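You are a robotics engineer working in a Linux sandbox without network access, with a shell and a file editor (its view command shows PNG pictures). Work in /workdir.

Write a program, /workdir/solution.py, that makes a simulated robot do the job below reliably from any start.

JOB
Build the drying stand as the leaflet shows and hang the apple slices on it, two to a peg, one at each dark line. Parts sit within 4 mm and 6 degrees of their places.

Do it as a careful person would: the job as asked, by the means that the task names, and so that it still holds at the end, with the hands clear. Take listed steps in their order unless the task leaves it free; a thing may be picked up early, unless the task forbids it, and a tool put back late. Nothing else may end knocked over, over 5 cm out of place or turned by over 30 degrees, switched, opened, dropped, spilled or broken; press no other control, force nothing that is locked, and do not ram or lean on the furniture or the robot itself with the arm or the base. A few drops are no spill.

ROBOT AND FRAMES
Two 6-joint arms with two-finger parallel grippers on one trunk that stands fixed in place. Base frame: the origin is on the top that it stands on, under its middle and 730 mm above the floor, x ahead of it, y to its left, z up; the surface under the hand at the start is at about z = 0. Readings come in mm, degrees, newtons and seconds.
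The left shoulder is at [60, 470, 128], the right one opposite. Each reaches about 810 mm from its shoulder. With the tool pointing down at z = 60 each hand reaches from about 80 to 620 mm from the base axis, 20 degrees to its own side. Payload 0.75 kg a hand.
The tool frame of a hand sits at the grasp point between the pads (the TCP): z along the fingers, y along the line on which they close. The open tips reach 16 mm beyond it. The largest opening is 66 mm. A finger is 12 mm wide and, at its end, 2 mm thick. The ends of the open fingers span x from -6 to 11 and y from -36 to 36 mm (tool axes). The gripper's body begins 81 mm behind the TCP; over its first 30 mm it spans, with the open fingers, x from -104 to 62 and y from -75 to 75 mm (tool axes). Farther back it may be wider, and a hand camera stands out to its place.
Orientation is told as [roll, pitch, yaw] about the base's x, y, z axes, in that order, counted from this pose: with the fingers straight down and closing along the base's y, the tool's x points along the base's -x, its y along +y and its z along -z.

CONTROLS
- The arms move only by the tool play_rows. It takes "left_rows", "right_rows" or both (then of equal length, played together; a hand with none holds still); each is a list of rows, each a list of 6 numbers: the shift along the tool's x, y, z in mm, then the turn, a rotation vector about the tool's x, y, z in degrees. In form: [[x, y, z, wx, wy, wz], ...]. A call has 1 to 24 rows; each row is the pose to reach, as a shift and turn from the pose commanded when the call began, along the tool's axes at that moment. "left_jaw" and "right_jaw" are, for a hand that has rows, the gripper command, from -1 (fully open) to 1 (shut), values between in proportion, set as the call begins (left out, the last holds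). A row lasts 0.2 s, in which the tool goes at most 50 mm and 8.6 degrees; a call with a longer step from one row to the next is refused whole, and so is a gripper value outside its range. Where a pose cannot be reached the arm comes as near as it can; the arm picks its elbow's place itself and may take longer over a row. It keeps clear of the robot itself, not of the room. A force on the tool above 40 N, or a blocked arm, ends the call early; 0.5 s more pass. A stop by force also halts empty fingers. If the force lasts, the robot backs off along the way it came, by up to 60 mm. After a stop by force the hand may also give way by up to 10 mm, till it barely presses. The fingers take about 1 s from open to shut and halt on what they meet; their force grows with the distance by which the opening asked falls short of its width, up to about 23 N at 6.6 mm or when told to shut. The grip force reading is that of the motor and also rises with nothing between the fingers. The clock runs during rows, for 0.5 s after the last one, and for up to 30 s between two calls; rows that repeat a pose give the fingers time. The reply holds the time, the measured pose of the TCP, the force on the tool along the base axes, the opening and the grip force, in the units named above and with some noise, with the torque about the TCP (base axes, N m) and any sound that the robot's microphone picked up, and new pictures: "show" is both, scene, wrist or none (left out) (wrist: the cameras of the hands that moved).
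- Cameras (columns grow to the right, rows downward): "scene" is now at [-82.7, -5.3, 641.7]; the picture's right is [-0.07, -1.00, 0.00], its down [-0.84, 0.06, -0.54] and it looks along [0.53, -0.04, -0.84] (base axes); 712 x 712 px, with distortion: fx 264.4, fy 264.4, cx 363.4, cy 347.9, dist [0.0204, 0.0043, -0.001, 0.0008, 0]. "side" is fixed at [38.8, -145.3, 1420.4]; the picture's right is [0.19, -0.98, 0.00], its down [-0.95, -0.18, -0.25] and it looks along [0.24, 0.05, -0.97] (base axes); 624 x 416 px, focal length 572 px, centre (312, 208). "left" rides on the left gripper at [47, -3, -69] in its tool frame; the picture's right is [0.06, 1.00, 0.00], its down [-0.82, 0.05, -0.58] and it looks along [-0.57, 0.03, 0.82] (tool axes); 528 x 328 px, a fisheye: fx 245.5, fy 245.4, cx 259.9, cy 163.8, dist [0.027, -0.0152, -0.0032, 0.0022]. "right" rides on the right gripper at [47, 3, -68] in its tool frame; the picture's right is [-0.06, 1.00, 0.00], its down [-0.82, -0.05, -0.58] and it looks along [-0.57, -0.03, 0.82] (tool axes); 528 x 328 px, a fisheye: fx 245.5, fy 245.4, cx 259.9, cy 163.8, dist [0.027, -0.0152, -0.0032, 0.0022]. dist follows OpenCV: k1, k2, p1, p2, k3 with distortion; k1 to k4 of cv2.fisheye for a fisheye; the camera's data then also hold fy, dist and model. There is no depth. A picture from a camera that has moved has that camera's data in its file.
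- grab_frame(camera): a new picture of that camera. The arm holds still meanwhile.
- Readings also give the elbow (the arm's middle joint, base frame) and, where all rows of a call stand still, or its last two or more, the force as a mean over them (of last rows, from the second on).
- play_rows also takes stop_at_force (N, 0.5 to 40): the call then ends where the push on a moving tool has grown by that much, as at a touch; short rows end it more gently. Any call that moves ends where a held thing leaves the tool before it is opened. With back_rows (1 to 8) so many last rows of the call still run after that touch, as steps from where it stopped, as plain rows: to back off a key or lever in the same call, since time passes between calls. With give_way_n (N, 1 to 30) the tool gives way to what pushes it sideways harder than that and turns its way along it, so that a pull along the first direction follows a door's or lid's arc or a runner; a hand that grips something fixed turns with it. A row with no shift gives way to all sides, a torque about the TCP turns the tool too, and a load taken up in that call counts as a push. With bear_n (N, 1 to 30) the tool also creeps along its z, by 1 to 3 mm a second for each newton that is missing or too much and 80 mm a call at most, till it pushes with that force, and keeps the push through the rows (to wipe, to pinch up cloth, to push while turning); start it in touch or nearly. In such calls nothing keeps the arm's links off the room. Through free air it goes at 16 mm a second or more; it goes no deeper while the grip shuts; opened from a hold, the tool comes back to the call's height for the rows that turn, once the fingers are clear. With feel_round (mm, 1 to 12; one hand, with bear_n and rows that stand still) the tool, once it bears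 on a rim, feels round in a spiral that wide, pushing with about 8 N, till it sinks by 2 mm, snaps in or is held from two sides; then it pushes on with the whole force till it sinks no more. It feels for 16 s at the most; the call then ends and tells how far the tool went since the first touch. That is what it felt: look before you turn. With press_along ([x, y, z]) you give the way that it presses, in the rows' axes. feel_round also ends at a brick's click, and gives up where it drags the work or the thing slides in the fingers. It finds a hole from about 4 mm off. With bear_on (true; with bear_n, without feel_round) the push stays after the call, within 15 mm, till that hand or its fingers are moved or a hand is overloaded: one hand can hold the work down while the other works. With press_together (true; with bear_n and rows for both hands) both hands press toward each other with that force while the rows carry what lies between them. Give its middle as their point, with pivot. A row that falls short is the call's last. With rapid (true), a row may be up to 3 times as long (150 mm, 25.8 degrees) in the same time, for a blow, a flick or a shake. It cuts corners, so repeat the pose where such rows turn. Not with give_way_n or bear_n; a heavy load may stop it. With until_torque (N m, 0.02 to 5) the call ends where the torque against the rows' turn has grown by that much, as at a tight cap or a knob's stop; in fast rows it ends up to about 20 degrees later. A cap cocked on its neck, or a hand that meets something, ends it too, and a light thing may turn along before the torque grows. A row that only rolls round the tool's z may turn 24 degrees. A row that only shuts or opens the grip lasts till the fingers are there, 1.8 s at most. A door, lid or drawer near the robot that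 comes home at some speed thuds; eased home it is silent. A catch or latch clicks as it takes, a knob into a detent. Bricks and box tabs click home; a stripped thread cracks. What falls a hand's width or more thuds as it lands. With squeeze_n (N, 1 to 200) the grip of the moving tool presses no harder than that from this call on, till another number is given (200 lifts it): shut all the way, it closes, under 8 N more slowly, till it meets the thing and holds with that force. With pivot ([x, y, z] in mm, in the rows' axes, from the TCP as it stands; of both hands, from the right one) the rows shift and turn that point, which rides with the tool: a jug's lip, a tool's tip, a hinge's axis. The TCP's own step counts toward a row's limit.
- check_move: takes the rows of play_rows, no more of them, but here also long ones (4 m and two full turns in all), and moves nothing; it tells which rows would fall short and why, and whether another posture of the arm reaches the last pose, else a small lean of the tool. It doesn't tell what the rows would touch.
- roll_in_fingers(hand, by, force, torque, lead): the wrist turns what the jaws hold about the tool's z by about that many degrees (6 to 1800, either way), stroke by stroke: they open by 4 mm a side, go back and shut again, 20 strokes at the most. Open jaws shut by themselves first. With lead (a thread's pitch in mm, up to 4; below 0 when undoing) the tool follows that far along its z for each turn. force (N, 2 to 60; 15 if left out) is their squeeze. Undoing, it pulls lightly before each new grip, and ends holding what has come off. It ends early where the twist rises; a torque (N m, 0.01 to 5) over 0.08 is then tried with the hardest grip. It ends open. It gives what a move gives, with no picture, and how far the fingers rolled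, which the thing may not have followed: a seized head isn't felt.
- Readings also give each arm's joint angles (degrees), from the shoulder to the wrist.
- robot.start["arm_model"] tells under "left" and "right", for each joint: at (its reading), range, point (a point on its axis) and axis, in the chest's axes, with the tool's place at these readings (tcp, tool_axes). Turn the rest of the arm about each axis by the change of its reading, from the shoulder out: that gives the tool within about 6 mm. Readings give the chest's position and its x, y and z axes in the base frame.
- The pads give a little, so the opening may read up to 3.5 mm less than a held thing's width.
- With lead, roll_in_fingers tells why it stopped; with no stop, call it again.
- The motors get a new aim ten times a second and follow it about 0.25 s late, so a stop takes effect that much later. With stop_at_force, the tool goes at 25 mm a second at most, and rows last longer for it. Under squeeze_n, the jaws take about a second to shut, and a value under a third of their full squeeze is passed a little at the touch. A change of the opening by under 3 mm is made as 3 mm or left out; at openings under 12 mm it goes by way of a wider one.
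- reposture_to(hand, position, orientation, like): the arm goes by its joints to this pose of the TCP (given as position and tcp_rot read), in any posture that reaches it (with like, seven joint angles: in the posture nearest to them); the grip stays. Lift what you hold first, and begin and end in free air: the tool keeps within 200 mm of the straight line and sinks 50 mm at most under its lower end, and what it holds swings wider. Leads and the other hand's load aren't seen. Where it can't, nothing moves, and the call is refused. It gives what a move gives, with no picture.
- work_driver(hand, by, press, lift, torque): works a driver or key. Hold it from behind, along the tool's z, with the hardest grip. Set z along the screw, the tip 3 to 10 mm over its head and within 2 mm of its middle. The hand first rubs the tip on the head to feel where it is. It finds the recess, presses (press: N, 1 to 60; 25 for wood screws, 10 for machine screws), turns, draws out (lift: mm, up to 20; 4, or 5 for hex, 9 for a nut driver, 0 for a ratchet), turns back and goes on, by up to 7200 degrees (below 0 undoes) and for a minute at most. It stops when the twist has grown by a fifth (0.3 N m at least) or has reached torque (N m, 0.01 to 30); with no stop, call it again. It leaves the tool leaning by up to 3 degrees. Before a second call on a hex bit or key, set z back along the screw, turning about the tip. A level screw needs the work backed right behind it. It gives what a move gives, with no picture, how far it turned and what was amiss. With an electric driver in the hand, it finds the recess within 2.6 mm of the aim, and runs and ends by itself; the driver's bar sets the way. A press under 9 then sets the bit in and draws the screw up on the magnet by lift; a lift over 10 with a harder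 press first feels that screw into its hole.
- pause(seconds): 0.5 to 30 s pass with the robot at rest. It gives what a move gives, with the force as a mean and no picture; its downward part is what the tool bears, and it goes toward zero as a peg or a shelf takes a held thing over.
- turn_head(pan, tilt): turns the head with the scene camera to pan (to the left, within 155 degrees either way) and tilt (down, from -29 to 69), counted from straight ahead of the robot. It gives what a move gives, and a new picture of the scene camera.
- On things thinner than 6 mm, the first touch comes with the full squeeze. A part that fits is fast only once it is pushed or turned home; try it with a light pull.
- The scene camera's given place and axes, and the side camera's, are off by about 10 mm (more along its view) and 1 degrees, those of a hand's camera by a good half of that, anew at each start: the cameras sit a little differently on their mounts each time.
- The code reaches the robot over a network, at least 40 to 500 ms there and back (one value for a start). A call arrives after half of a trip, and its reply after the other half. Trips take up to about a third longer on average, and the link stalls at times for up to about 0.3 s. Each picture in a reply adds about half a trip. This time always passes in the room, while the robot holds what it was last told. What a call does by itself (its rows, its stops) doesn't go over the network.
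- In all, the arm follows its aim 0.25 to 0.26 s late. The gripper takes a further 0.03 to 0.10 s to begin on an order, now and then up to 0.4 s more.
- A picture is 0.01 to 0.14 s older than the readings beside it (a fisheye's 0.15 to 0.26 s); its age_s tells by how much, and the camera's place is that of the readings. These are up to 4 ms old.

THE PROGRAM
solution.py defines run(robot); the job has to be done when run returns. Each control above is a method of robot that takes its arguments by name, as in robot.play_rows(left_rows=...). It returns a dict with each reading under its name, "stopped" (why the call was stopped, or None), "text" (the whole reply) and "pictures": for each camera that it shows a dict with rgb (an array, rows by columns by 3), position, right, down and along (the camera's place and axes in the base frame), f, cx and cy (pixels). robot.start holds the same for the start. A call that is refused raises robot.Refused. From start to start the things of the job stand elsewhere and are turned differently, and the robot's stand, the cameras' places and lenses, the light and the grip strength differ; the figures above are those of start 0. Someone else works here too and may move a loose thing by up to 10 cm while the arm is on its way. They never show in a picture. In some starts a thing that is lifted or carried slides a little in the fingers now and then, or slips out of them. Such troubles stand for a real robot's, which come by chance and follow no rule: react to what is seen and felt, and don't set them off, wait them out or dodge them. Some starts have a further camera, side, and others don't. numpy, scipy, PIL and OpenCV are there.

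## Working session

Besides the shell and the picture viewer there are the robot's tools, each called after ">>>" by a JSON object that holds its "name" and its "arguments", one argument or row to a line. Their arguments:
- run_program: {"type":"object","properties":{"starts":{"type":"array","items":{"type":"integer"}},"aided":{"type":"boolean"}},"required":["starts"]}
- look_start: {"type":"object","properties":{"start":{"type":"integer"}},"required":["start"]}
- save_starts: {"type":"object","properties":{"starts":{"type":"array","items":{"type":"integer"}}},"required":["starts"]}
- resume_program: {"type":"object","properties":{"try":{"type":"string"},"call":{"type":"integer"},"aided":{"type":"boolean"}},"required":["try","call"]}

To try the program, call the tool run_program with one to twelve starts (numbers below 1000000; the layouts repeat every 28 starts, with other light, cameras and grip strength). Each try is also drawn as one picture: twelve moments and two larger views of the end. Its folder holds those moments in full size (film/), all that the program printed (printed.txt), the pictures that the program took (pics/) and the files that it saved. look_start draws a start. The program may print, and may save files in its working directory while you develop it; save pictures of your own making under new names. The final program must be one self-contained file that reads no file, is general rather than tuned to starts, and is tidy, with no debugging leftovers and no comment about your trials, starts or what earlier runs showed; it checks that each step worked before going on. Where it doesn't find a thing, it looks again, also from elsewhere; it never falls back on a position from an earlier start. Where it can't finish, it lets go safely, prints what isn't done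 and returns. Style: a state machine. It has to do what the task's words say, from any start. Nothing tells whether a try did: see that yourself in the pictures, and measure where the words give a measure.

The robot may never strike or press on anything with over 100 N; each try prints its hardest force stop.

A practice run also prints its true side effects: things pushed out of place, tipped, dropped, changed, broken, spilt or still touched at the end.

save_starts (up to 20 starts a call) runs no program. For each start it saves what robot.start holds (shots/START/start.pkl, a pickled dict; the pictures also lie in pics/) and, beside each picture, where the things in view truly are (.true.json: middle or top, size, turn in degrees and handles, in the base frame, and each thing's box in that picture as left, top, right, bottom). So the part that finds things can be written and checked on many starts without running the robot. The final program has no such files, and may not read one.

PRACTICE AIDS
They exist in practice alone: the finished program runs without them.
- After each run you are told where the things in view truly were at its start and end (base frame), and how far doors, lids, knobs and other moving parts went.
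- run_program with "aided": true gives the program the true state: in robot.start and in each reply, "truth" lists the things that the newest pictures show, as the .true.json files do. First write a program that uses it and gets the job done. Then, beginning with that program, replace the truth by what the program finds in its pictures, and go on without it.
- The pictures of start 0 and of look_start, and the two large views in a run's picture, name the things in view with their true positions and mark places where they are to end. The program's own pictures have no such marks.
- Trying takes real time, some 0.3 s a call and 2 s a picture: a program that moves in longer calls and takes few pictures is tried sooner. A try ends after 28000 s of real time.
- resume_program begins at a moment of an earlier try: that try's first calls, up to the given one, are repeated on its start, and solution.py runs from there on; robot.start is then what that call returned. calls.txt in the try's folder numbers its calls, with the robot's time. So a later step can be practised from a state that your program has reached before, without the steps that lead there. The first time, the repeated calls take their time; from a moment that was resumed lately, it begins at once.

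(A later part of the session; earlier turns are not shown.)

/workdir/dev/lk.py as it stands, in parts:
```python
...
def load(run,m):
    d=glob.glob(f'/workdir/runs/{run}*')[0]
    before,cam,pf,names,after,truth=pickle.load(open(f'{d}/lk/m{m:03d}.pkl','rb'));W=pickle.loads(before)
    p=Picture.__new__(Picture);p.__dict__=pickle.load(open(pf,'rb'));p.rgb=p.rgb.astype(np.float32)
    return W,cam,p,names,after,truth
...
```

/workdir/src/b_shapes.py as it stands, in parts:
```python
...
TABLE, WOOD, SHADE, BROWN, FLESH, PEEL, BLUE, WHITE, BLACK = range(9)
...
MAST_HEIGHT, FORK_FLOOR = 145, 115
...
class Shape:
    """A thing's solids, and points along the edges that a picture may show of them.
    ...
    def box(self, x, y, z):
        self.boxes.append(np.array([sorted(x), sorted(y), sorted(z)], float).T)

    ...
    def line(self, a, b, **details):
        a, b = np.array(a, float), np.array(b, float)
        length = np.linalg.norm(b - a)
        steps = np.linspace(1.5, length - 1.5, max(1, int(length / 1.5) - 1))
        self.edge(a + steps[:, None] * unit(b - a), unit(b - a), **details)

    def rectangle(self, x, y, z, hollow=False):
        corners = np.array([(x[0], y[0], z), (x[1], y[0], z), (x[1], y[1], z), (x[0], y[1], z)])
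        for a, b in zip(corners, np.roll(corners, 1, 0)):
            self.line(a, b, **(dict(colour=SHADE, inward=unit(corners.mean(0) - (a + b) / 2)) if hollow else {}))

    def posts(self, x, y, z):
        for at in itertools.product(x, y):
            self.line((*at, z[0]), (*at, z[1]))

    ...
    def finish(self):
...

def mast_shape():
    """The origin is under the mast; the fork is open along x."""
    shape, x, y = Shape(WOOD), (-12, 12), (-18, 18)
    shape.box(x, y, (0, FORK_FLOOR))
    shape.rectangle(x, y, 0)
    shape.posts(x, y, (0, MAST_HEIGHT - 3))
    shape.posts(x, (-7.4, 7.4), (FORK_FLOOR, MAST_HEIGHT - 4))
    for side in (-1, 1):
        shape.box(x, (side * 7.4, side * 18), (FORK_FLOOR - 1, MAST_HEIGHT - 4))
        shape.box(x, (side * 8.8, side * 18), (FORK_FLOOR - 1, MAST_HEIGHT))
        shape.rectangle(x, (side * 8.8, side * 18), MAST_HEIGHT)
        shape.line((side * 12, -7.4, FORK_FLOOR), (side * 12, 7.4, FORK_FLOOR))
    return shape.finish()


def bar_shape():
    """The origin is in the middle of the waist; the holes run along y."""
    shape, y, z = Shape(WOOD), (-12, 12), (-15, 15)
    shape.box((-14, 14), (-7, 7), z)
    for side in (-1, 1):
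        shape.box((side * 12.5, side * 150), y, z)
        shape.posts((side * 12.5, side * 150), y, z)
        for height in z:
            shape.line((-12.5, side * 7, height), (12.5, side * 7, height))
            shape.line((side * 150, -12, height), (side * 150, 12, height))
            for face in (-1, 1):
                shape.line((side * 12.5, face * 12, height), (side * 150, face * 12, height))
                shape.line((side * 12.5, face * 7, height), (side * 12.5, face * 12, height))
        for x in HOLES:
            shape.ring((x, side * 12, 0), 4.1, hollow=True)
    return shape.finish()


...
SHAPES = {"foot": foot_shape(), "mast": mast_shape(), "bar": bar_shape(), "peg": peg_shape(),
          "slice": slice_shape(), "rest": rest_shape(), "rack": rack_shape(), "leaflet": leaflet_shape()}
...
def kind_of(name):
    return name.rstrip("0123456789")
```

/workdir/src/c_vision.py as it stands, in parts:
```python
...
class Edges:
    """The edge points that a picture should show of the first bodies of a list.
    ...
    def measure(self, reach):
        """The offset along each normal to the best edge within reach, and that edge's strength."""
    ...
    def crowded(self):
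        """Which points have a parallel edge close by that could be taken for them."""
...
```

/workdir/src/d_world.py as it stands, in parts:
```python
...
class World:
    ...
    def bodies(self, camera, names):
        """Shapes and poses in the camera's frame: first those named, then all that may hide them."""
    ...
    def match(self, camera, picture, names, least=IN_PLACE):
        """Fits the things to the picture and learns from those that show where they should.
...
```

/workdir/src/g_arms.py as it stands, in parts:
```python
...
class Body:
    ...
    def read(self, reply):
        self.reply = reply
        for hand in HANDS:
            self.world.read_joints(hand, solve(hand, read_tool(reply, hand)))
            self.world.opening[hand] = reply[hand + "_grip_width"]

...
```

```bash
cd /workdir; cat src/h_grips.py src/i_job.py
```

```text
from g_arms import *

# ---------------------------------------------------------------- places, grips and the choice between them

HANG = CORE_RADIUS - PEG_RADIUS
UP, FRONT = np.array([0, 0, 1.0]), np.array([0, -1.0, 0])
HALF_TURNS = turn(Z, np.array([0, np.pi]))
ROLLS = turn(Y, np.arange(0, 360, 15) * DEG)
SYMMETRIES = {"foot": HALF_TURNS[:1], "mast": HALF_TURNS, "bar": np.r_[HALF_TURNS, HALF_TURNS @ turn(X, np.pi)],
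              "peg": ROLLS, "slice": np.r_[ROLLS, ROLLS @ HALF_TURNS[1]]}

# A part goes to its seat on the place named "on"; it meets that part "depth" before, coming from the side "out".
Place = collections.namedtuple("Place", "kind step on seat out depth")
PLACES = {"socket": Place("mast", 0, "ground", shift(0, SOCKET_Y, BOARD_TOP), UP, SOCKET_TOP - BOARD_TOP),
          "fork": Place("bar", 1, "socket", shift(z=FORK_FLOOR + 15), UP, MAST_HEIGHT - FORK_FLOOR)}
for hole, hole_x in enumerate(HOLES, 1):
    PLACES[f"hole {hole}"] = Place("peg", 2, "fork", shift(hole_x, -12), FRONT, TENON)
    for step_number, row, line in zip((3, 4), ("inner", "outer"), DARK_LINES):
        PLACES[f"{row} line of peg {hole}"] = Place("slice", step_number, f"hole {hole}", shift(0, -line, -HANG), FRONT,
                                                    PEG_LENGTH - line + SLICE_HALF)

# The tool's pose on a part, the part's width there, the opening to come with, and whether it leaves the joint free.
Grip = collections.namedtuple("Grip", "pose width opening cost fits")


def make_grip(point, side, lean, short, width, opening, cost, fits=True):
    """From above, turned by side and leant about the closing line; the TCP stays short of the point."""
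    pose = shift(*point) @ turn(Z, side * DEG) @ TOOL_DOWN @ turn(Y, lean * DEG) @ shift(z=-short)
    return Grip(pose, width, opening, cost, fits)


GRIPS = {
    "mast": [make_grip((0, 0, 124), 0, lean, 8, 36, 62, cost)
             for lean, cost in ((-15, 0.5), (0, 0), (15, 1), (45, 2), (60, 2), (75, 2))]
    + [make_grip((0, 0, height), side, lean, 8, width, 62, 3)
       for height in (70, 95) for side, width in ((0, 36), (90, 24)) for lean in (-90, -60, 45, 60, 75, 90)],
    "bar": [make_grip((x, 0, 2), 0, lean, 8, 24, 52, abs(lean) / 30 + (x < 0) * 2)
            for x in (30, -30) for lean in (-45, -30, -15, 0, 15, 30, 45)],
    "peg": [make_grip((0, y, 0), side, lean, short, 11, 28, abs(lean) / 30 + (side > 0) + short / 4, y > -50)
            for y in (-34, -74) for side in (-90, 90) for lean in (-60, -45, -30, -15, 0, 15, 30, 45, 60) for short in (6, 12)],
    "slice": [make_grip((0, 0, 21), 0, lean, 9, 8, 24, abs(lean) / 15) for lean in (-30, 0, 30)]
    + [make_grip((0, 0, 21), 0, 0, 0, 20, 30, 5, False)._replace(
        pose=shift(z=21.2) @ turn(X, np.pi / 2) @ shift(z=-13))]}

Plan = collections.namedtuple("Plan", "cost hand grip copy taker taker_grip")


def rate(space, tools, needs):
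    """The cost of each row of tool poses, whose columns need these clearances; infinite where it can't be done."""
    joints = solve(space.hand, tools)
    room = leeway(joints).min(1)
    costs = np.where(room > 0, (np.maximum(25 - room, 0) / 8) ** 2 + (tools[:, 0, Z, Z] + 1), np.inf)
    for column, need in enumerate(needs):
        alive = np.isfinite(costs)
        spare = space.clearance(joints[alive, column]) - need
        costs[alive] += np.where(spare > 0, (np.maximum(4 - spare, 0) / 3) ** 2, np.inf)
    return costs


def rate_grips(world, hand, name, grips, pose, beside):
    """The costs, by grip and symmetric copy, of holding a part at a pose, backing off it, and moving it by beside."""
    copies = SYMMETRIES[kind_of(name)]
    costs = np.full((len(grips), len(copies)), np.inf)
    for opening in {grip.opening for grip in grips}:
        chosen = [i for i, grip in enumerate(grips) if grip.opening == opening]
        tools = (pose @ copies @ np.array([grips[i].pose for i in chosen])[:, None]).reshape(-1, 4, 4)
        tools = np.stack([tools, tools @ shift(z=-25), tools @ shift(z=-60), shift(*beside) @ tools], 1)
        space = Space(world, hand, opening, world.family(name), other_arm=False)
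        costs[chosen] = rate(space, tools, (0.5, 1, 3, 1)).reshape(len(chosen), -1)
    return costs


def rate_places(world, hand, name, grips, place, base):
    beside = (base @ place.seat)[:3, :3] @ place.out * (place.depth + 25)
    return (rate_grips(world, hand, name, grips, base @ place.seat, beside)
            + np.array([0 if grip.fits else np.inf for grip in grips])[:, None])


@functools.lru_cache(None)
def grip_pairs(kind):
    """For a giver's grip, a taker's grip and its symmetric copy: how far apart the two grippers stay."""
    return np.array([apart(grip.pose, grip.opening, kind) for grip in GRIPS[kind]])


def apart(giver, opening, kind):
    body, distances = gripper_shape(opening), []
    for grip in GRIPS[kind]:
        balls = gripper_balls(grip.opening)
        tools = inverse(giver) @ SYMMETRIES[kind] @ grip.pose
        distances.append((body.distance(carry(tools, balls[:, :3])) - balls[:, 3]).min(-1))
    return np.array(distances)


def crowding(distance):
    return np.where(distance > 14, (np.maximum(35 - distance, 0) / 10) ** 2, np.inf)


def plan_carrying(world, name, place, base):
    """The best way to bring a part to a place: with one hand, or from one hand to the other."""
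    kind, plans = kind_of(name), []
    grips = GRIPS[kind]
    own = np.array([grip.cost for grip in grips])
    takes = {hand: rate_grips(world, hand, name, grips, world.pose(name), 45 * UP) for hand in HANDS}
    puts = {hand: rate_places(world, hand, name, grips, place, base).min(1) + own for hand in HANDS}
    for hand in HANDS:
        take, copy = takes[hand].min(1), takes[hand].argmin(1)
        best = (take + puts[hand]).argmin()
        plans.append(Plan(take[best] + puts[hand][best], hand, grips[best], copy[best], None, None))
        costs = 8 + (take + own / 2)[:, None] + puts[OTHER[hand]] + crowding(grip_pairs(kind).max(2))
        first, second = np.unravel_index(costs.argmin(), costs.shape)
        plans.append(Plan(costs[first, second], hand, grips[first], copy[first], OTHER[hand], grips[second]))
    return min(plans, key=lambda plan: plan.cost)


ATTITUDES = np.array([turn(Z, way * DEG) @ turn(Y, tilt * DEG) @ turn(Z, (roll - way) * DEG) @ TOOL_DOWN
                      for tilt in (0, 20, 40, 60) for way in range(0, 360, 30 if tilt else 360) for roll in range(0, 360, 30)])
SIGHT = np.array([-np.sin(20 * DEG), 0, np.cos(20 * DEG)])


def plan_view(world, hand, point, distance, side):
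    """A tool pose whose camera sees a point from that far, and as nearly as may be from that side."""
    sights = ATTITUDES[:, :3, :3] @ SIGHT
    tools = frame(position=point - distance * sights) @ ATTITUDES @ shift(*-world.seat[hand + " camera"][:3, 3])
    space = Space(world, hand, world.opening[hand])
    costs = (rate(space, tools[:, None], (TRAVEL_MARGIN + 8,)) + 20 * (1 + sights @ unit(np.array(side, float)))
             + np.linalg.norm((solve(hand, tools) - world.joints[hand]) * JOINT_LEVERS, axis=1) / 300)
    for best in np.argsort(costs)[:40]:
        eye = shift(*(distance * sights[best] - point))
        depth, _ = cast([(shape, eye @ pose) for shape, pose in space.bodies], sights[best][None])
        if np.isfinite(costs[best]) and depth[0] > distance - 50:
            return tools[best]
    return None


def plan_meeting(world, giver, name, grip):
    """Where two hands best meet with a part: the giver's tool pose and the taker's symmetric copy of its grip."""
    taker, kind = OTHER[giver], kind_of(name)
    holds = world.seat[name] @ SYMMETRIES[kind] @ grip.pose
    balls = gripper_balls(grip.opening)
    crowded = crowding((gripper_shape(round(world.opening[giver])).distance(carry(holds, balls[:, :3])) - balls[:, 3]).min(-1))
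    spots = shift(*np.array(list(itertools.product((260, 340), (-60, 60), (250, 310)))).T)
    gives = (spots[:, None] @ ATTITUDES).reshape(-1, 4, 4)
    costs = rate(Space(world, giver, world.opening[giver], other_arm=False), gives[:, None], (30,))
    chosen = np.argsort(costs)[:300]
    gives, costs = gives[chosen], costs[chosen, None] + crowded
    takes = (gives[:, None] @ holds)[np.isfinite(costs)]
    costs[np.isfinite(costs)] += rate(Space(world, taker, grip.opening, [name], other_arm=False),
                                      np.stack([takes, takes @ shift(z=-60)], 1), (25, 25))
    best, copy = np.unravel_index(costs.argmin(), costs.shape)
    return (gives[best], copy) if np.isfinite(costs[best, copy]) else None
from h_grips import *

# ---------------------------------------------------------------- the job

PARKED = {hand: shift(290, SHOULDER[hand][Y], 320) @ TOOL_DOWN for hand in HANDS}
SQUEEZE = {"mast": 200, "bar": 200, "peg": 200, "slice": 5}
FOUND_YAWS = {"foot": (0, 180), "rack": (0, 90), "rest": (0, 180), "bar": (0,), "mast": range(0, 180, 30)}
STORED = {"rest": {f"peg{i}": shift(x, 55.4, 27.4) for i, x in enumerate(REST_SLOTS)},
          "rack": {f"slice{i}": shift(x, y, 37.9) for i, (x, y) in enumerate(RACK_SLOTS)}}
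STORED_PLAY = {"rest": spread((1.5, 3, 0.3), (0.2, 0.01, 1.2)), "rack": spread((1, 1, 0.3), (2, 0.01, 1))}
SEATED_PLAY = {"mast": spread((0.3, 0.3, 1), (0.7, 0.7, 0.8)), "bar": spread((0.4, 0.3, 0.5), (0.8, 1, 1)),
               "peg": spread((0.2, 1, 0.2), (0.7, 0.01, 0.7)), "slice": spread((0.7, 2, 0.4), (2, 0.01, 2))}
GRIP_PLAY = spread((1.5, 0.4, 1.5), (1.5, 3, 1.5))
NUDGED = spread((2, 2, 0.02), (0.01, 0.01, 0.7))


def lying_doubt(seat, shifts, degrees):
    """The covariance, in its own frame, of a thing that lies flat and may be shifted and turned so much."""
    into = adjoint(frame(seat[:3, :3].T))
    return into @ spread((shifts, shifts, 0.1), (0.05, 0.05, degrees)) @ into.T


class State(enum.Enum):
    PREPARE, SURVEY, TOUR, CHOOSE, PICK, HAND_OVER, BRING, FIT, RELEASE, FINISH, DONE = range(11)


class Job:
    """The state machine; each state is the method of its name and returns the next state."""

    def __init__(self, robot):
        self.world = World()
        self.body = Body(robot, self.world)
        self.filled = {"ground": "foot"}
        self.state = State.PREPARE
        self.goal = self.part = self.plan = self.hand = self.grip = self.copy = None

    def step(self):
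        self.state = getattr(self, self.state.name.lower())()

    def root(self, name):
        return name if self.world.parent[name] in (None, *HANDS) else self.root(self.world.parent[name])

    def look(self, hand, *names):
        """Matches these things, each with all that is joined to it, in a new picture of the hand's camera."""
        picture, support = self.body.picture(hand + " camera"), {}
        for name in names:
            support.update(self.world.match(hand + " camera", picture, self.world.family(self.root(name))))
        return support

    def expect(self, hand, *names):
        support = self.look(hand, *names)
        for name in names:
            if support.get(name, 0) < IN_PLACE:
                raise Trouble(f"the {name} is not where it should be")

    def park(self, hand):
        if gap(self.world.pose(hand), PARKED[hand])[0] > 40:
            self.body.travel(hand, PARKED[hand])

    def prepare(self):
        world, body, start = self.world, self.body, self.body.reply
        for hand in HANDS:
            picture = Picture(start["pictures"][hand])
            world.put(hand + " camera", hand, inverse(read_tool(start, hand)) @ picture.pose, CAMERA_MOUNT)
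            world.match(hand + " camera", picture, [hand])
        for hand in HANDS:
            body.anchor(hand, solve(hand, shift(*world.pose(hand)[:2, 3], PARKED[hand][Z, 3]) @ TOOL_DOWN))
            body.slide(hand, PARKED[hand], 40)
        body.robot.turn_head(pan=0, tilt=63)
        world.put("scene", "head", np.eye(4), HEAD_MOUNT)
        return State.SURVEY

    def survey(self):
        world, picture = self.world, self.body.picture("scene")
        search = Search(picture, world.pose("scene"))
        outline = search.table_outline()
        world.wall = np.sort(outline[:, X])[2:].mean()
        search.keep_to(outline)
        world.put("leaflet", None, search.leaflet(), spread(1, 1))
        search.blank(SHAPES["leaflet"], world.pose("leaflet"))
        for name, yaws in FOUND_YAWS.items():
            shape = SHAPES[name]
            _, seat = search.find(shape, shift(z=-shape.bounds[0, Z]))[0]
            doubt = lying_doubt(seat, 20, 12 if name == "mast" else 3)
            world.put(name, None, seat, doubt)
            for child, child_seat in STORED.get(name, {}).items():
                world.put(child, name, child_seat, STORED_PLAY[name])
            world.choose("scene", picture, name, None, [seat @ turn(Z, yaw * DEG) for yaw in yaws], doubt)
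            search.eye = world.pose("scene")
            for member in world.family(name):
                search.blank(SHAPES[kind_of(member)], world.pose(member))
        return State.TOUR

    def tour(self):
        world, body = self.world, self.body
        for hand, sights in (("left", ("rest", "foot", "rest")), ("right", ("rack", "foot", "bar", "foot"))):
            for number, name in enumerate(sights):
                point = world.pose(name)[:3, 3] + 20 * UP
                side = unit(SHOULDER[hand] - point) * (0.6, 0.6, 0) + UP + turn(Z, 2.0 * number)[:3, 0] * 0.5
                tool = plan_view(world, hand, point, 230 if number else 320, side)
                if tool is not None:
                    body.travel(hand, tool)
                    picture = body.picture(hand + " camera")
                    for other in dict.fromkeys((name, *FOUND_YAWS)):
                        world.match(hand + " camera", picture, world.family(other))
                    picture.hidden[:] = 0
                    world.match(hand + " camera", picture, [hand])
            self.park(hand)
        return State.CHOOSE

    def choose(self):
        world = self.world
        open_places = [goal for goal in PLACES if goal not in self.filled]
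        if not open_places:
            return State.FINISH
        step = min(PLACES[goal].step for goal in open_places)

        def remoteness(pose):
            return np.linalg.norm(pose[:3, 3] - SHOULDER["right"])

        self.goal = max((goal for goal in open_places if PLACES[goal].step == step),
                        key=lambda goal: remoteness(world.pose(self.filled[PLACES[goal].on]) @ PLACES[goal].seat))
        place = PLACES[self.goal]
        parts = [name for name in world.things() if kind_of(name) == place.kind and name not in self.filled.values()]
        self.part = min(parts, key=lambda name: remoteness(world.pose(name)))
        self.plan = plan_carrying(world, self.part, place, world.pose(self.filled[place.on]))
        if np.isinf(self.plan.cost):
            raise Trouble(f"no hand can bring the {self.part} to the {self.goal}")
        return State.PICK

    def take(self, hand, grip, copy):
        """Comes up to the part, looking on the way, and shuts the fingers on it."""
        world, body, name = self.world, self.body, self.part
        hold = SYMMETRIES[kind_of(name)][copy] @ grip.pose
        body.grip(hand, grip.opening)
        body.travel(hand, world.pose(name) @ hold @ shift(z=-60))
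        self.expect(hand, name)
        body.slide(hand, world.pose(name) @ hold @ shift(z=-25))
        self.expect(hand, name)
        body.slide(hand, world.pose(name) @ hold @ shift(z=-8))
        body.settle(hand, world.pose(name) @ hold, 0.7)
        body.relax(hand)
        body.grip(hand, 0, SQUEEZE[kind_of(name)])
        body.grip(hand, 0, SQUEEZE[kind_of(name)])
        if not -4 < world.opening[hand] - grip.width < 2:
            raise Trouble(f"the fingers missed the {name}")
        into = adjoint(grip.pose)
        world.put(name, hand, inverse(grip.pose), into @ GRIP_PLAY @ into.T)
        self.hand, self.grip = hand, grip

    def pick(self):
        world, plan = self.world, self.plan
        self.park(OTHER[plan.hand])
        root = self.root(self.part)
        self.take(plan.hand, plan.grip, plan.copy)
        self.body.slide(self.hand, shift(z=45) @ world.pose(self.hand))
        if root != self.part:
            world.loosen(root, NUDGED)
        self.expect(self.hand, self.part)
        return State.HAND_OVER if plan.taker else State.BRING

    def hand_over(self):
        world, body, giver, grip = self.world, self.body, self.hand, self.grip
        meeting = plan_meeting(world, giver, self.part, self.plan.taker_grip)
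        if meeting is None:
            raise Trouble(f"the hands find no place to pass the {self.part} on")
        body.travel(giver, meeting[0])
        body.relax(giver)
        self.expect(giver, self.part)
        self.take(self.plan.taker, self.plan.taker_grip, meeting[1])
        body.grip(giver, grip.opening)
        body.slide(giver, world.pose(giver) @ shift(z=-60))
        self.park(giver)
        self.expect(self.hand, self.part)
        return State.BRING

    def aim(self, out, aside=(0, 0, 0)):
        """The tool pose that holds the part so far out from its seat."""
        place = PLACES[self.goal]
        return (self.world.pose(self.filled[place.on]) @ shift(*(place.out * out + aside)) @ place.seat @ self.copy
                @ inverse(self.world.seat[self.part]))

    def bring(self):
        world, place = self.world, PLACES[self.goal]
        base = self.filled[place.on]
        grip = self.grip._replace(pose=inverse(world.seat[self.part]))
        costs = rate_places(world, self.hand, self.part, [grip], place, world.pose(base))[0]
        self.copy = SYMMETRIES[place.kind][costs.argmin()]
        self.body.travel(self.hand, self.aim(place.depth + 25))
        self.expect(self.hand, base, self.part)
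        return State.FIT

    def fit(self):
        world, body, hand, place = self.world, self.body, self.hand, PLACES[self.goal]
        base = self.filled[place.on]
        aside = UP * HANG * (place.kind == "slice")
        body.slide(hand, self.aim(place.depth + 8, aside))
        self.expect(hand, base, self.part)
        body.settle(hand, self.aim(place.depth + 3, aside))
        self.expect(hand, base, self.part)
        body.settle(hand, self.aim(place.depth + 1, aside))
        for out in np.arange(place.depth - 3, -4.1, -4):
            body.slide(hand, self.aim(out, aside), 4, False)
            print(out, (untwist(inverse(self.aim(out, aside) @ world.seat[self.part]) @ world.pose(self.part)) / np.repeat([1, DEG], 3)).round(1), body.reply[hand + "_wrist_force"], world.opening[hand])
        self.look(hand, base, self.part)
        return State.RELEASE

    def release(self):
        world, body, hand, place = self.world, self.body, self.hand, PLACES[self.goal]
        base = self.filled[place.on]
        body.relax(hand)
        body.grip(hand, self.grip.opening)
        world.put(self.part, base, place.seat, SEATED_PLAY[place.kind])
        world.loosen("foot", NUDGED)
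        body.slide(hand, world.pose(hand) @ shift(z=-60))
        self.expect(hand, self.part)
        self.filled[self.goal] = self.part
        return State.CHOOSE

    def finish(self):
        for hand in HANDS:
            self.park(hand)
        return State.DONE
```

```bash
cd /workdir; cat dev/hook.py dev/lk.py dev/dry.py dev/lay.py dev/dv.py; ls runs; ls runs/011*/ runs/011*/ck runs/011*/lk
```

```text
"""development wrapper: checkpoints, look dumps, terse log"""
import sys,os,glob,pickle,time,traceback
sys.path[:0]=['/workdir/src','/workdir/dev','/workdir']
import numpy as np, i_job as J
from dv import overlay,show
import cv2
class Rec:
    def __init__(s,r): s.r=r;s.start=r.start;s.Refused=r.Refused;s.n=0;s.log=[];s.clock=r.start['clock'];s.truth=None
    def __getattr__(s,name):
        f=getattr(s.r,name)
        def g(**k):
            r=f(**k);s.n+=1;s.clock=r.get('clock',s.clock)
            if r.get('truth'): s.truth=r['truth']
            s.log.append((s.n,name,k,{a:b for a,b in r.items() if a not in('pictures','arm_model')}));return r
        return g
F=None
def P(*a): print(*a,file=F);F.flush()
def run(robot,stop=None,dump=True,tweak=None):
    global F
    F=open('log.txt','w');rec=Rec(robot);job=None;os.makedirs('ck',exist_ok=True);os.makedirs('lk',exist_ok=True)
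    if robot.start['clock']>0.05:
        for f in sorted(glob.glob('/workdir/runs/*/ck/*.pkl'),key=os.path.getmtime,reverse=True):
            if abs(float(f.split('_')[-1][:-4])-robot.start['clock'])<0.06:
                rec.n,job=pickle.load(open(f,'rb'))
                if np.allclose(job.body.reply['right_position'],robot.start.get('right_position',job.body.reply['right_position']),atol=1): break
                job=None
        if job is None: print('no checkpoint',robot.start['clock']);return
        job.body.robot=rec;P('resumed',f)
    else: job=J.Job(rec)
    m0=J.World.match;cnt=[0]
    def match(W,cam,pic,names,*a,**k):
        before=pickle.dumps(W) if dump else None;t=time.time()
        sup=m0(W,cam,pic,names,*a,**k);cnt[0]+=1
        P('   m%d c%d %s'%(cnt[0],rec.n,cam[0]),' '.join('%s:%.2f'%(n.replace('slice','s').replace('peg','p'),v) for n,v in sup.items()))
        if dump and not a:
            if not hasattr(pic,'file'):
                pic.file=os.path.abspath('lk/p%03d.pkl'%cnt[0]);d=dict(pic.__dict__,blurred={},rgb=pic.rgb.astype(np.uint8));pickle.dump(d,open(pic.file,'wb'))
            pickle.dump((before,cam,pic.file,names,{k:v for k,v in zip('p s e'.split(),W.state()[:3])},rec.truth),open('lk/m%03d.pkl'%cnt[0],'wb'))
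        return sup
    J.World.match=match;J.print=P
    l0=J.Drive.learn
    def learn(d,b,a,mv):
        e=J.untwist(J.inverse(J.forward(d.hand,d.aim))@J.forward(d.hand,a))
        P('      c%d %s moved %.1f miss %.2f mm %.2f deg'%(rec.n,d.hand[0],J.gap(J.forward(d.hand,b),J.forward(d.hand,a))[0],np.linalg.norm(e[:3]),np.linalg.norm(e[3:])/J.DEG),((a-d.aim)/J.DEG).round(2),d.way.astype(int));l0(d,b,a,mv)
    J.Drive.learn=learn
    if tweak: tweak(job)
    t0=time.time()
    try:
        while job.state!=J.State.DONE:
            job.body.robot=None;job.body.reply={k:v for k,v in job.body.reply.items() if k!='pictures' or job.state==J.State.PREPARE}
            pickle.dump((rec.n,job),open('ck/%04d_%s_%.1f.pkl'%(rec.n,job.state.name,rec.clock),'wb'));job.body.robot=rec
            P('== c%d t%.0f real%.0f %s %s %s %s'%(rec.n,rec.clock,time.time()-t0,job.state.name,job.part,job.goal,job.hand))
            if stop and stop(job): break
            job.step()
    except Exception: P(traceback.format_exc());print(traceback.format_exc()[-400:])
    pickle.dump(rec.log,open('calls.pkl','wb'))
    print('end',job.state.name,len(job.filled)-1,'calls',rec.n,'real %.0f'%(time.time()-t0))
"""python lk.py RUN scale cols [crop=x0,y0,x1,y1] m1 m2r(raw) m3n(rematch) ..."""
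from dv import *
import i_job,glob
def load(run,m):
    d=glob.glob(f'/workdir/runs/{run}*')[0]
    before,cam,pf,names,after,truth=pickle.load(open(f'{d}/lk/m{m:03d}.pkl','rb'));W=pickle.loads(before)
    p=Picture.__new__(Picture);p.__dict__=pickle.load(open(pf,'rb'));p.rgb=p.rgb.astype(np.float32)
    return W,cam,p,names,after,truth
if __name__=='__main__':
    run,sc,cols=sys.argv[1],float(sys.argv[2]),int(sys.argv[3]);ims=[];crop=None;lab=[]
    for a in sys.argv[4:]:
        if a.startswith('crop='): crop=[int(int(v)*sc) for v in a[5:].split(',')];continue
        W,cam,p,names,after,truth=load(run,int(a.rstrip('rnb')))
        if a[-1]=='n': print(a,{k:round(v,2) for k,v in W.match(cam,p,names).items()})
        elif a[-1]!='b': W.parent,W.seat,W.error=after['p'],after['s'],after['e']
        if a[-1]=='r': p.hidden[:]=0
        im=overlay(W,cam,p,[] if a[-1]=='r' else [n for n in W.things() if n!='leaflet'],sc)
        ims.append(im[crop[1]:crop[3],crop[0]:crop[2]] if crop else im);lab.append(a)
    mont(ims,'/workdir/v/a.png',cols,1,labels=lab)
from dv import *
from h_grips import *
from lay import layout
import os
def lay_world(n):
    f=f'/workdir/dev/cache{n}.pkl'
    if not os.path.exists(f):
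        D=layout(n);s=pickle.load(open(f'/workdir/shots/{n}/start.pkl','rb'));p=Picture(s['pictures']['scene']);S=Search(p,p.pose);o=S.table_outline();S.keep_to(o)
        P={k:at(*D[v][0]['centre'][:2],D[v][0]['yaw'],15*(k=='bar')) for k,v in dict(foot='drying stand foot',mast='forked mast',bar='cross bar').items()}
        P['leaflet']=S.leaflet()
        for k in('foot','leaflet','mast','bar'): S.blank(SHAPES[kind_of(k)],P[k])
        for k,v,c in(('rest','peg rest','drying peg'),('rack','slice rack','cored apple slice')):
            if v in D: P[k]=at(*D[v][0]['centre'][:2],D[v][0]['yaw'])
            else:
                M=S.find(SHAPES[k],np.eye(4))[0][1];y=D[c][0]['yaw'] if c in D else None
                C=np.array([t['centre'] for t in D.get(c,[])]);P[k]=M
                a=min((show(M)[5]+q for q in((0,180,-180) if k=='rest' else range(-270,360,90))),key=lambda a:abs(a+90));P[k]=at(*M[:2,3],a)
        pickle.dump((P,np.sort(o[:,0])[2:].mean()),open(f,'wb'))
    P,wall=pickle.load(open(f,'rb'));W=World();W.wall=wall;C=spread(1,1)
    for k,M in P.items(): W.put(k,None,M,C)
    for i,x in enumerate(REST_SLOTS): W.put(f'peg{i}','rest',shift(x,55,27.4),C)
    for i,(x,y) in enumerate(RACK_SLOTS): W.put(f'slice{i}','rack',shift(x,y,38),C)
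    for h in HANDS: W.read_joints(h,solve(h,shift(300,SHOULDER[h][1],320)@TOOL_DOWN));W.opening[h]=66
    return W
if __name__=='__main__':
  for n in map(int,sys.argv[1:]) if sys.argv[1:] else range(28):
    W=lay_world(n);filled={'ground':'foot'};out=[];t=time.time()
    for st in range(5):
        todo=sorted([k for k,p in PLACES.items() if p.step==st],key=lambda k:-np.linalg.norm((W.pose(filled[PLACES[k].on])@PLACES[k].seat)[:3,3]-SHOULDER['right']))
        for k in todo:
            p=PLACES[k];names=[m for m in W.things() if kind_of(m)==p.kind and m not in filled.values()]
            names.sort(key=lambda m:np.linalg.norm(W.pose(m)[:3,3]-SHOULDER['right']))
            m=names[0];pl=plan_carrying(W,m,p,W.pose(filled[p.on]))
            out.append('%s%s%.0f'%(pl.hand[0].upper(),'>' if pl.taker else '',pl.cost));W.put(m,filled[p.on],p.seat,spread(1,1));filled[k]=m
        out.append('|')
    print('%2d'%n,show(W.pose('foot'))[[0,1,5]].round(),'%.0f'%W.wall,*out,'%.0fs'%(time.time()-t))
import json,glob,numpy as np
def layout(n):
    D={}
    for f in sorted(glob.glob(f'/workdir/shots/{n}/pics/*.true.json')):
        for t in json.load(open(f))['things']:
            L=D.setdefault(t['name'],[])
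            if all(np.linalg.norm(np.subtract(t['centre'],u['centre']))>3 for u in L): L.append(t)
    return D
if __name__=='__main__':
  for n in range(28):
    D=layout(n);f=D['drying stand foot'][0];a=np.radians(f['yaw']);R=np.array([[np.cos(a),-np.sin(a)],[np.sin(a),np.cos(a)]])
    far=[np.linalg.norm(f['centre'][:2]+R@[x,-80]-[60,-470]) for x in(-125,-45,45,125)];far2=[np.linalg.norm(f['centre'][:2]+R@[x,30]-[60,-470]) for x in(-125,125)]
    s=lambda k:' '.join('%4d,%4d,%4d'%(*t['centre'][:2],t['yaw']) for t in D.get(k,[])[:1]).ljust(14)
    print('%2d'%n,'F',s('drying stand foot'),'M',s('forked mast'),'B',s('cross bar'),'rest',s('peg rest'),'rack',s([k for k in D if 'rack' in k or 'slice r' in k or 'holder' in k][0]) if any('rack' in k for k in D) else '', 'L',*[s(k) for k in D if 'leaf' in k or 'instr' in k],np.round(far),np.round(far2))
  print(D.keys())
import sys,pickle,time;sys.path[:0]=['/workdir/src','/workdir']
from d_world import *
from mont import mont
np.set_printoptions(precision=2,suppress=True,linewidth=200)
def overlay(W,cam,pic,names,sc=1.5):
    im=(255*(pic.rgb[...,::-1]/255.)**.75).astype(np.uint8);im[pic.hidden>0]=im[pic.hidden>0]//2+np.array([50,0,50],np.uint8)
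    im=cv2.resize(im,None,fx=sc,fy=sc,interpolation=cv2.INTER_CUBIC)
    if names:
        e=Edges(pic,W.bodies(cam,names),len(names))
        if len(e.body):
          off,st=e.measure(2)
          for p,o,s,c in zip(e.pixels,off,st,e.contrast):
            cv2.circle(im,tuple(((p+.5)*sc*16-8).astype(int)),int(8+sc*3),(0,255,0) if abs(o)<1.2 and s>10 else (0,0,255) if c>.1 else (255,128,0),-1,cv2.LINE_AA,4)
    return im
def tool(r,h): return frame(Rotation.from_euler('xyz',r[h+'_tcp_rot'],degrees=True).as_matrix(),r[h+'_position'])@TOOL_DOWN
def at(x,y,yaw,z=0): return shift(x,y,z)@turn(Z,yaw*DEG)
def show(M): return np.r_[M[:3,3],Rotation.from_matrix(M[:3,:3]).as_euler('xyz',degrees=True)]
003_start6
004_start6
005_start6
006_start4
007_start12
008_start12
009_start12
010_start0
010_start1
010_start13
010_start15
010_start16
010_start17
010_start18
010_start19
010_start2
010_start3
010_start7
010_start9
011_start1
012_start1
013_start1
runs/011_start1/:
calls.pkl
calls.txt
ck
film
film.png
lk
log.txt
pics
printed.txt
solution.py

runs/011_start1/ck:
0000_PREPARE_0.0.pkl
0005_SURVEY_9.7.pkl
0006_TOUR_9.7.pkl
0022_CHOOSE_57.3.pkl
0022_PICK_57.3.pkl
0034_BRING_79.2.pkl
0037_FIT_86.6.pkl
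0062_RELEASE_119.7.pkl
0066_CHOOSE_127.5.pkl
0066_PICK_127.5.pkl
0080_BRING_150.6.pkl

runs/011_start1/lk:
m001.pkl
m002.pkl
m016.pkl
m017.pkl
m018.pkl
m019.pkl
m020.pkl
m021.pkl
m022.pkl
m023.pkl
m024.pkl
m025.pkl
m026.pkl
m027.pkl
m028.pkl
m029.pkl
m030.pkl
m031.pkl
m032.pkl
m033.pkl
m034.pkl
m035.pkl
m036.pkl
m037.pkl
m038.pkl
m039.pkl
m040.pkl
m041.pkl
m042.pkl
m043.pkl
m044.pkl
m045.pkl
m046.pkl
m047.pkl
m048.pkl
m049.pkl
m050.pkl
m051.pkl
m052.pkl
m053.pkl
m054.pkl
m055.pkl
m056.pkl
m057.pkl
m058.pkl
m059.pkl
m060.pkl
m061.pkl
m062.pkl
m063.pkl
m064.pkl
m065.pkl
m066.pkl
m067.pkl
m068.pkl
m069.pkl
m070.pkl
m071.pkl
m072.pkl
m073.pkl
m074.pkl
p001.pkl
p002.pkl
p016.pkl
p022.pkl
p028.pkl
p034.pkl
p040.pkl
p046.pkl
p052.pkl
p058.pkl
p059.pkl
p060.pkl
p061.pkl
p063.pkl
p065.pkl
p067.pkl
p069.pkl
p070.pkl
p071.pkl
p072.pkl
p073.pkl
```

```bash
cd /workdir; grep -n -E "m5[89]|m6[0-9]|m7[0-9]|==" runs/011_start1/log.txt | cut -c1-150 | head -40; cd dev; python lk.py 011 3 2 crop=150,60,380,250 58r 59r 58 59
```

```text
1:== c0 t0 real0 PREPARE None None None
6:== c5 t10 real9 SURVEY None None None
20:== c6 t10 real12 TOUR None None None
72:== c22 t57 real51 CHOOSE None None None
73:== c22 t57 real51 PICK mast socket None
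75:   m58 c25 r mast:0.86
77:   m59 c27 r mast:0.80
81:   m60 c34 r mast:0.81
82:== c34 t79 real71 BRING mast socket right
84:   m61 c37 r foot:0.98
85:   m62 c37 r mast:0.68
86:== c37 t87 real79 FIT mast socket right
88:   m63 c39 r foot:0.90
89:   m64 c39 r mast:0.67
96:   m65 c46 r foot:0.91
97:   m66 c46 r mast:0.62
113:   m67 c62 r foot:0.83
114:   m68 c62 r mast:0.14
115:== c62 t120 real116 RELEASE mast socket right
117:   m69 c66 r foot:0.96 mast:0.60
118:== c66 t128 real125 CHOOSE mast socket right
119:== c66 t128 real125 PICK bar fork right
121:   m70 c69 r bar:0.96
123:   m71 c71 r bar:0.98
129:   m72 c80 r bar:0.96
130:== c80 t151 real145 BRING bar fork right
132:   m73 c82 r foot:0.99 mast:0.07
133:   m74 c82 r bar:0.64
```

View /workdir/v/a.png

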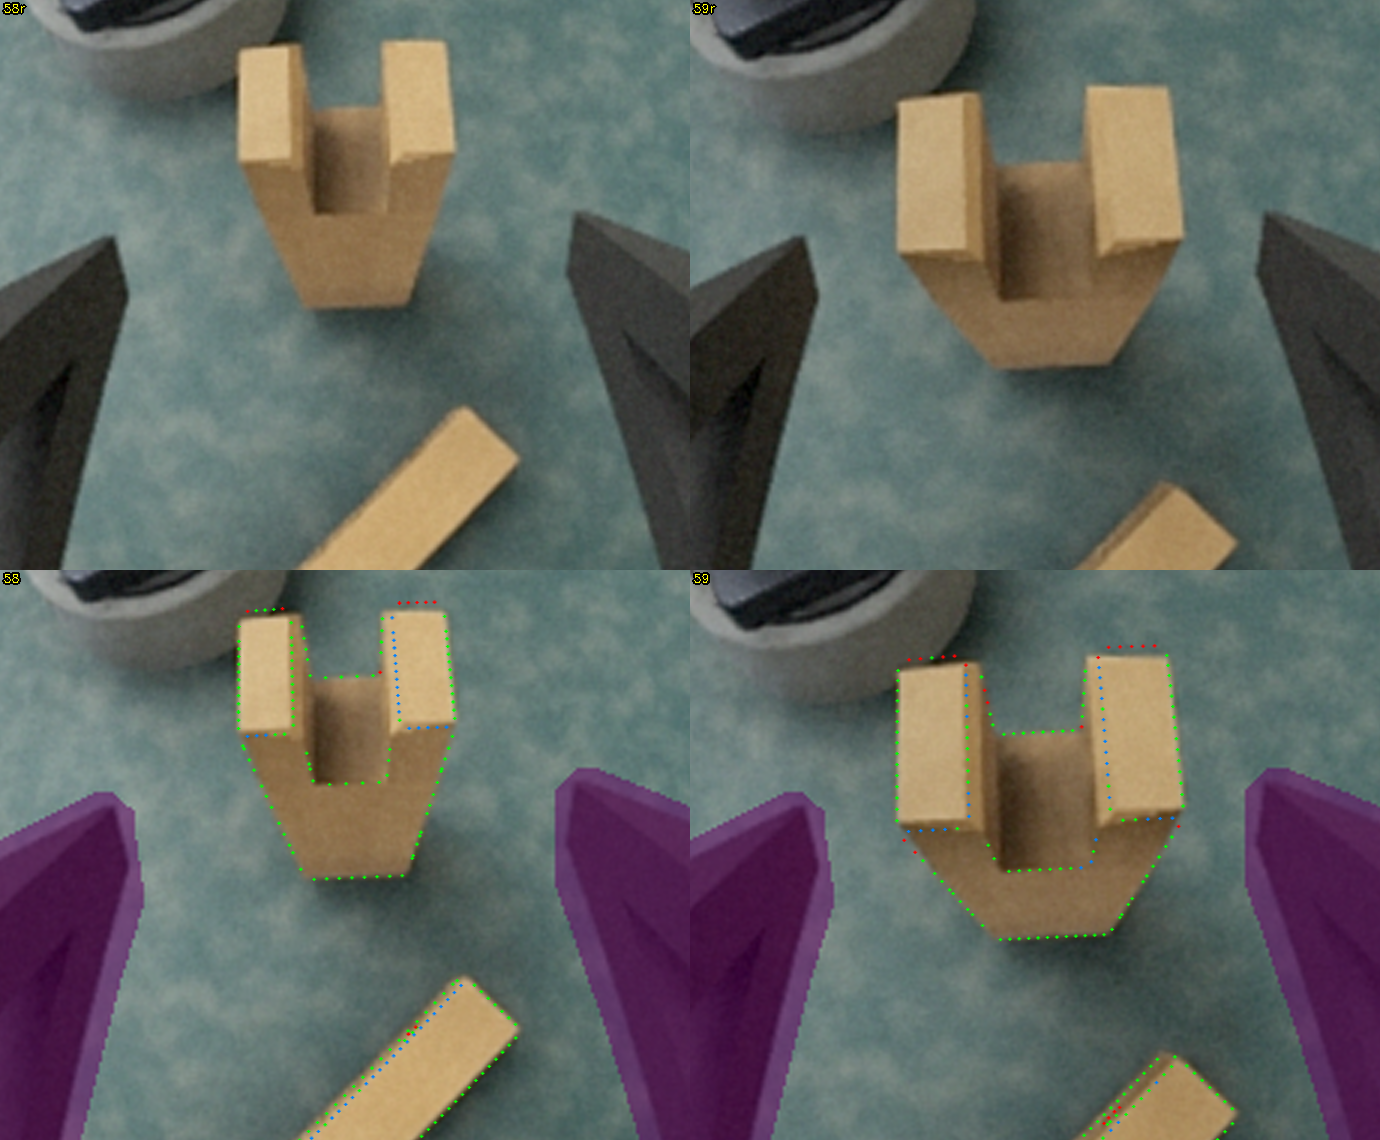

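```bash
cd /workdir; python - <<'E'
import re
p='src/b_shapes.py';s=open(p).read()
a=s.index('def mast_shape');b=s.index('def bar_shape')
s=s[:a]+'''def mast_shape():
    """The origin is under the mast; the fork is open along x."""
    shape, x, y, chamfer = Shape(WOOD), (-12, 12), (-18, 18), MAST_HEIGHT - 3
    shape.box(x, y, (0, FORK_FLOOR))
    shape.rectangle(x, y, 0)
    shape.posts(x, y, (0, chamfer))
    shape.posts(x, (-7.4, 7.4), (FORK_FLOOR, chamfer))
    for side in (-1, 1):
        shape.box(x, (side * 7.4, side * 18), (FORK_FLOOR - 1, chamfer))
        shape.box((-10.6, 10.6), (side * 8.9, side * 18), (FORK_FLOOR - 1, MAST_HEIGHT))
        shape.rectangle((-10.6, 10.6), (side * 8.9, side * 18), MAST_HEIGHT)
        shape.line((side * 12, -7.4, FORK_FLOOR), (side * 12, 7.4, FORK_FLOOR))
    return shape.finish()


'''+s[b:]
open(p,'w').write(s)
E
cat > dev/res.py <<'E'
"""python res.py KIND RUN[:m,m,..] ... : per-edge residuals (mm, outward of colour in the picture) solved as 3D offsets"""
from lk import *
import os
kind=sys.argv[1];sh=SHAPES[kind];N={};
for a in sys.argv[2:]:
    run,_,ms=a.partition(':');d=glob.glob(f'/workdir/runs/{run}*')[0]
    ms=[int(m) for m in ms.split(',')] if ms else [int(f[1:4]) for f in sorted(os.listdir(d+'/lk')) if f[0]=='m']
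    for m in ms:
        W,cam,p,names,after,truth=load(run,m)
        if cam=='scene' or not any(kind_of(n)==kind for n in names): continue
        sup=W.match(cam,p,names);names=[n for n in names if kind_of(n)==kind and sup.get(n,0)>.55]
        if not names: continue
        e=Edges(p,W.bodies(cam,names),len(names));off,st=e.measure(3);ok=(st>12)&~e.crowded()&(e.range<260)
        for pc in np.unique(e.piece[ok]):
            k=ok&(e.piece==pc)
            if k.sum()<3: continue
            A=e.across[k,:3].mean(0);o=np.median(off[k]);N.setdefault(pc%1000,[]).append(np.r_[A,o])
for pc in sorted(N):
    R=np.array(N[pc]);A,o=R[:,:3],R[:,3];C=np.linalg.inv(A.T@A/.3**2+np.eye(3)/2**2);x=C@A.T@o/.3**2;P=sh.points[sh.piece==pc]
    if '-v' in os.environ.get('V','') or (abs(x)>np.maximum(.2,1.5*np.sqrt(np.diag(C)))).any(): print(pc,P[0].round(1),P[-1].round(1),'n',len(R),'d',x.round(2),'sd',np.sqrt(np.diag(C)).round(2))
E
cd dev; python res.py mast 011:58,59,60,62,64; python res.py bar 011;python res.py foot 011
```

```text
9 [-12.   -7.4 116.5] [-12.   -7.4 140.5] n 4 d [-0.74 -0.09  0.  ] sd [0.29 0.12 2.  ]
10 [-12.    7.4 116.5] [-12.    7.4 140.5] n 5 d [0.71 0.2  0.  ] sd [0.29 0.06 2.  ]
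13 [-10.6 -10.4 145. ] [-10.6 -16.5 145. ] n 5 d [-0.3   0.    0.31] sd [0.06 2.   0.17]
14 [  9.1  -8.9 145. ] [ -9.1  -8.9 145. ] n 4 d [ 0.   -0.6  -3.03] sd [2.   0.17 0.98]
17 [-12.   -5.9 115. ] [-12.    5.9 115. ] n 5 d [-0.11 -0.    0.44] sd [0.07 2.   0.28]
18 [-10.6  10.4 145. ] [-10.6  16.5 145. ] n 5 d [-0.32 -0.    0.37] sd [0.06 2.   0.17]
19 [  9.1   8.9 145. ] [ -9.1   8.9 145. ] n 4 d [ 0.   -0.55  6.51] sd [2.   0.09 1.25]
1 [-12.5 -12.  -13.5] [-12.5 -12.   13.5] n 5 d [-0.39  0.3  -0.  ] sd [0.3  0.11 2.  ]
2 [-12.5  12.  -13.5] [-12.5  12.   13.5] n 4 d [-1.45  0.24  0.  ] sd [0.92 0.27 2.  ]
13 [-14. -12.  15.] [-148.5  -12.    15. ] n 5 d [ 0.    0.08 -1.03] sd [2.   0.08 0.47]
15 [-14.  12.  15.] [-148.5   12.    15. ] n 5 d [ 0.   -0.32  0.27] sd [2.   0.1  0.61]
32 [150.  -10.5  15. ] [150.   10.5  15. ] n 4 d [ 0.47 -0.   -0.81] sd [0.18 2.   0.36]
16 [-20.9  83.4  58. ] [20.9 83.4 58. ] n 7 d [0.   0.25 0.09] sd [2.   0.15 0.29]
26 [10.9 36.6 56. ] [-10.9  36.6  56. ] n 3 d [ 0.   -0.83  1.05] sd [2.   0.36 0.49]
27 [12.4 71.9 56. ] [12.4 38.1 56. ] n 7 d [ 0.86 -0.   -0.01] sd [0.11 2.   0.28]
```

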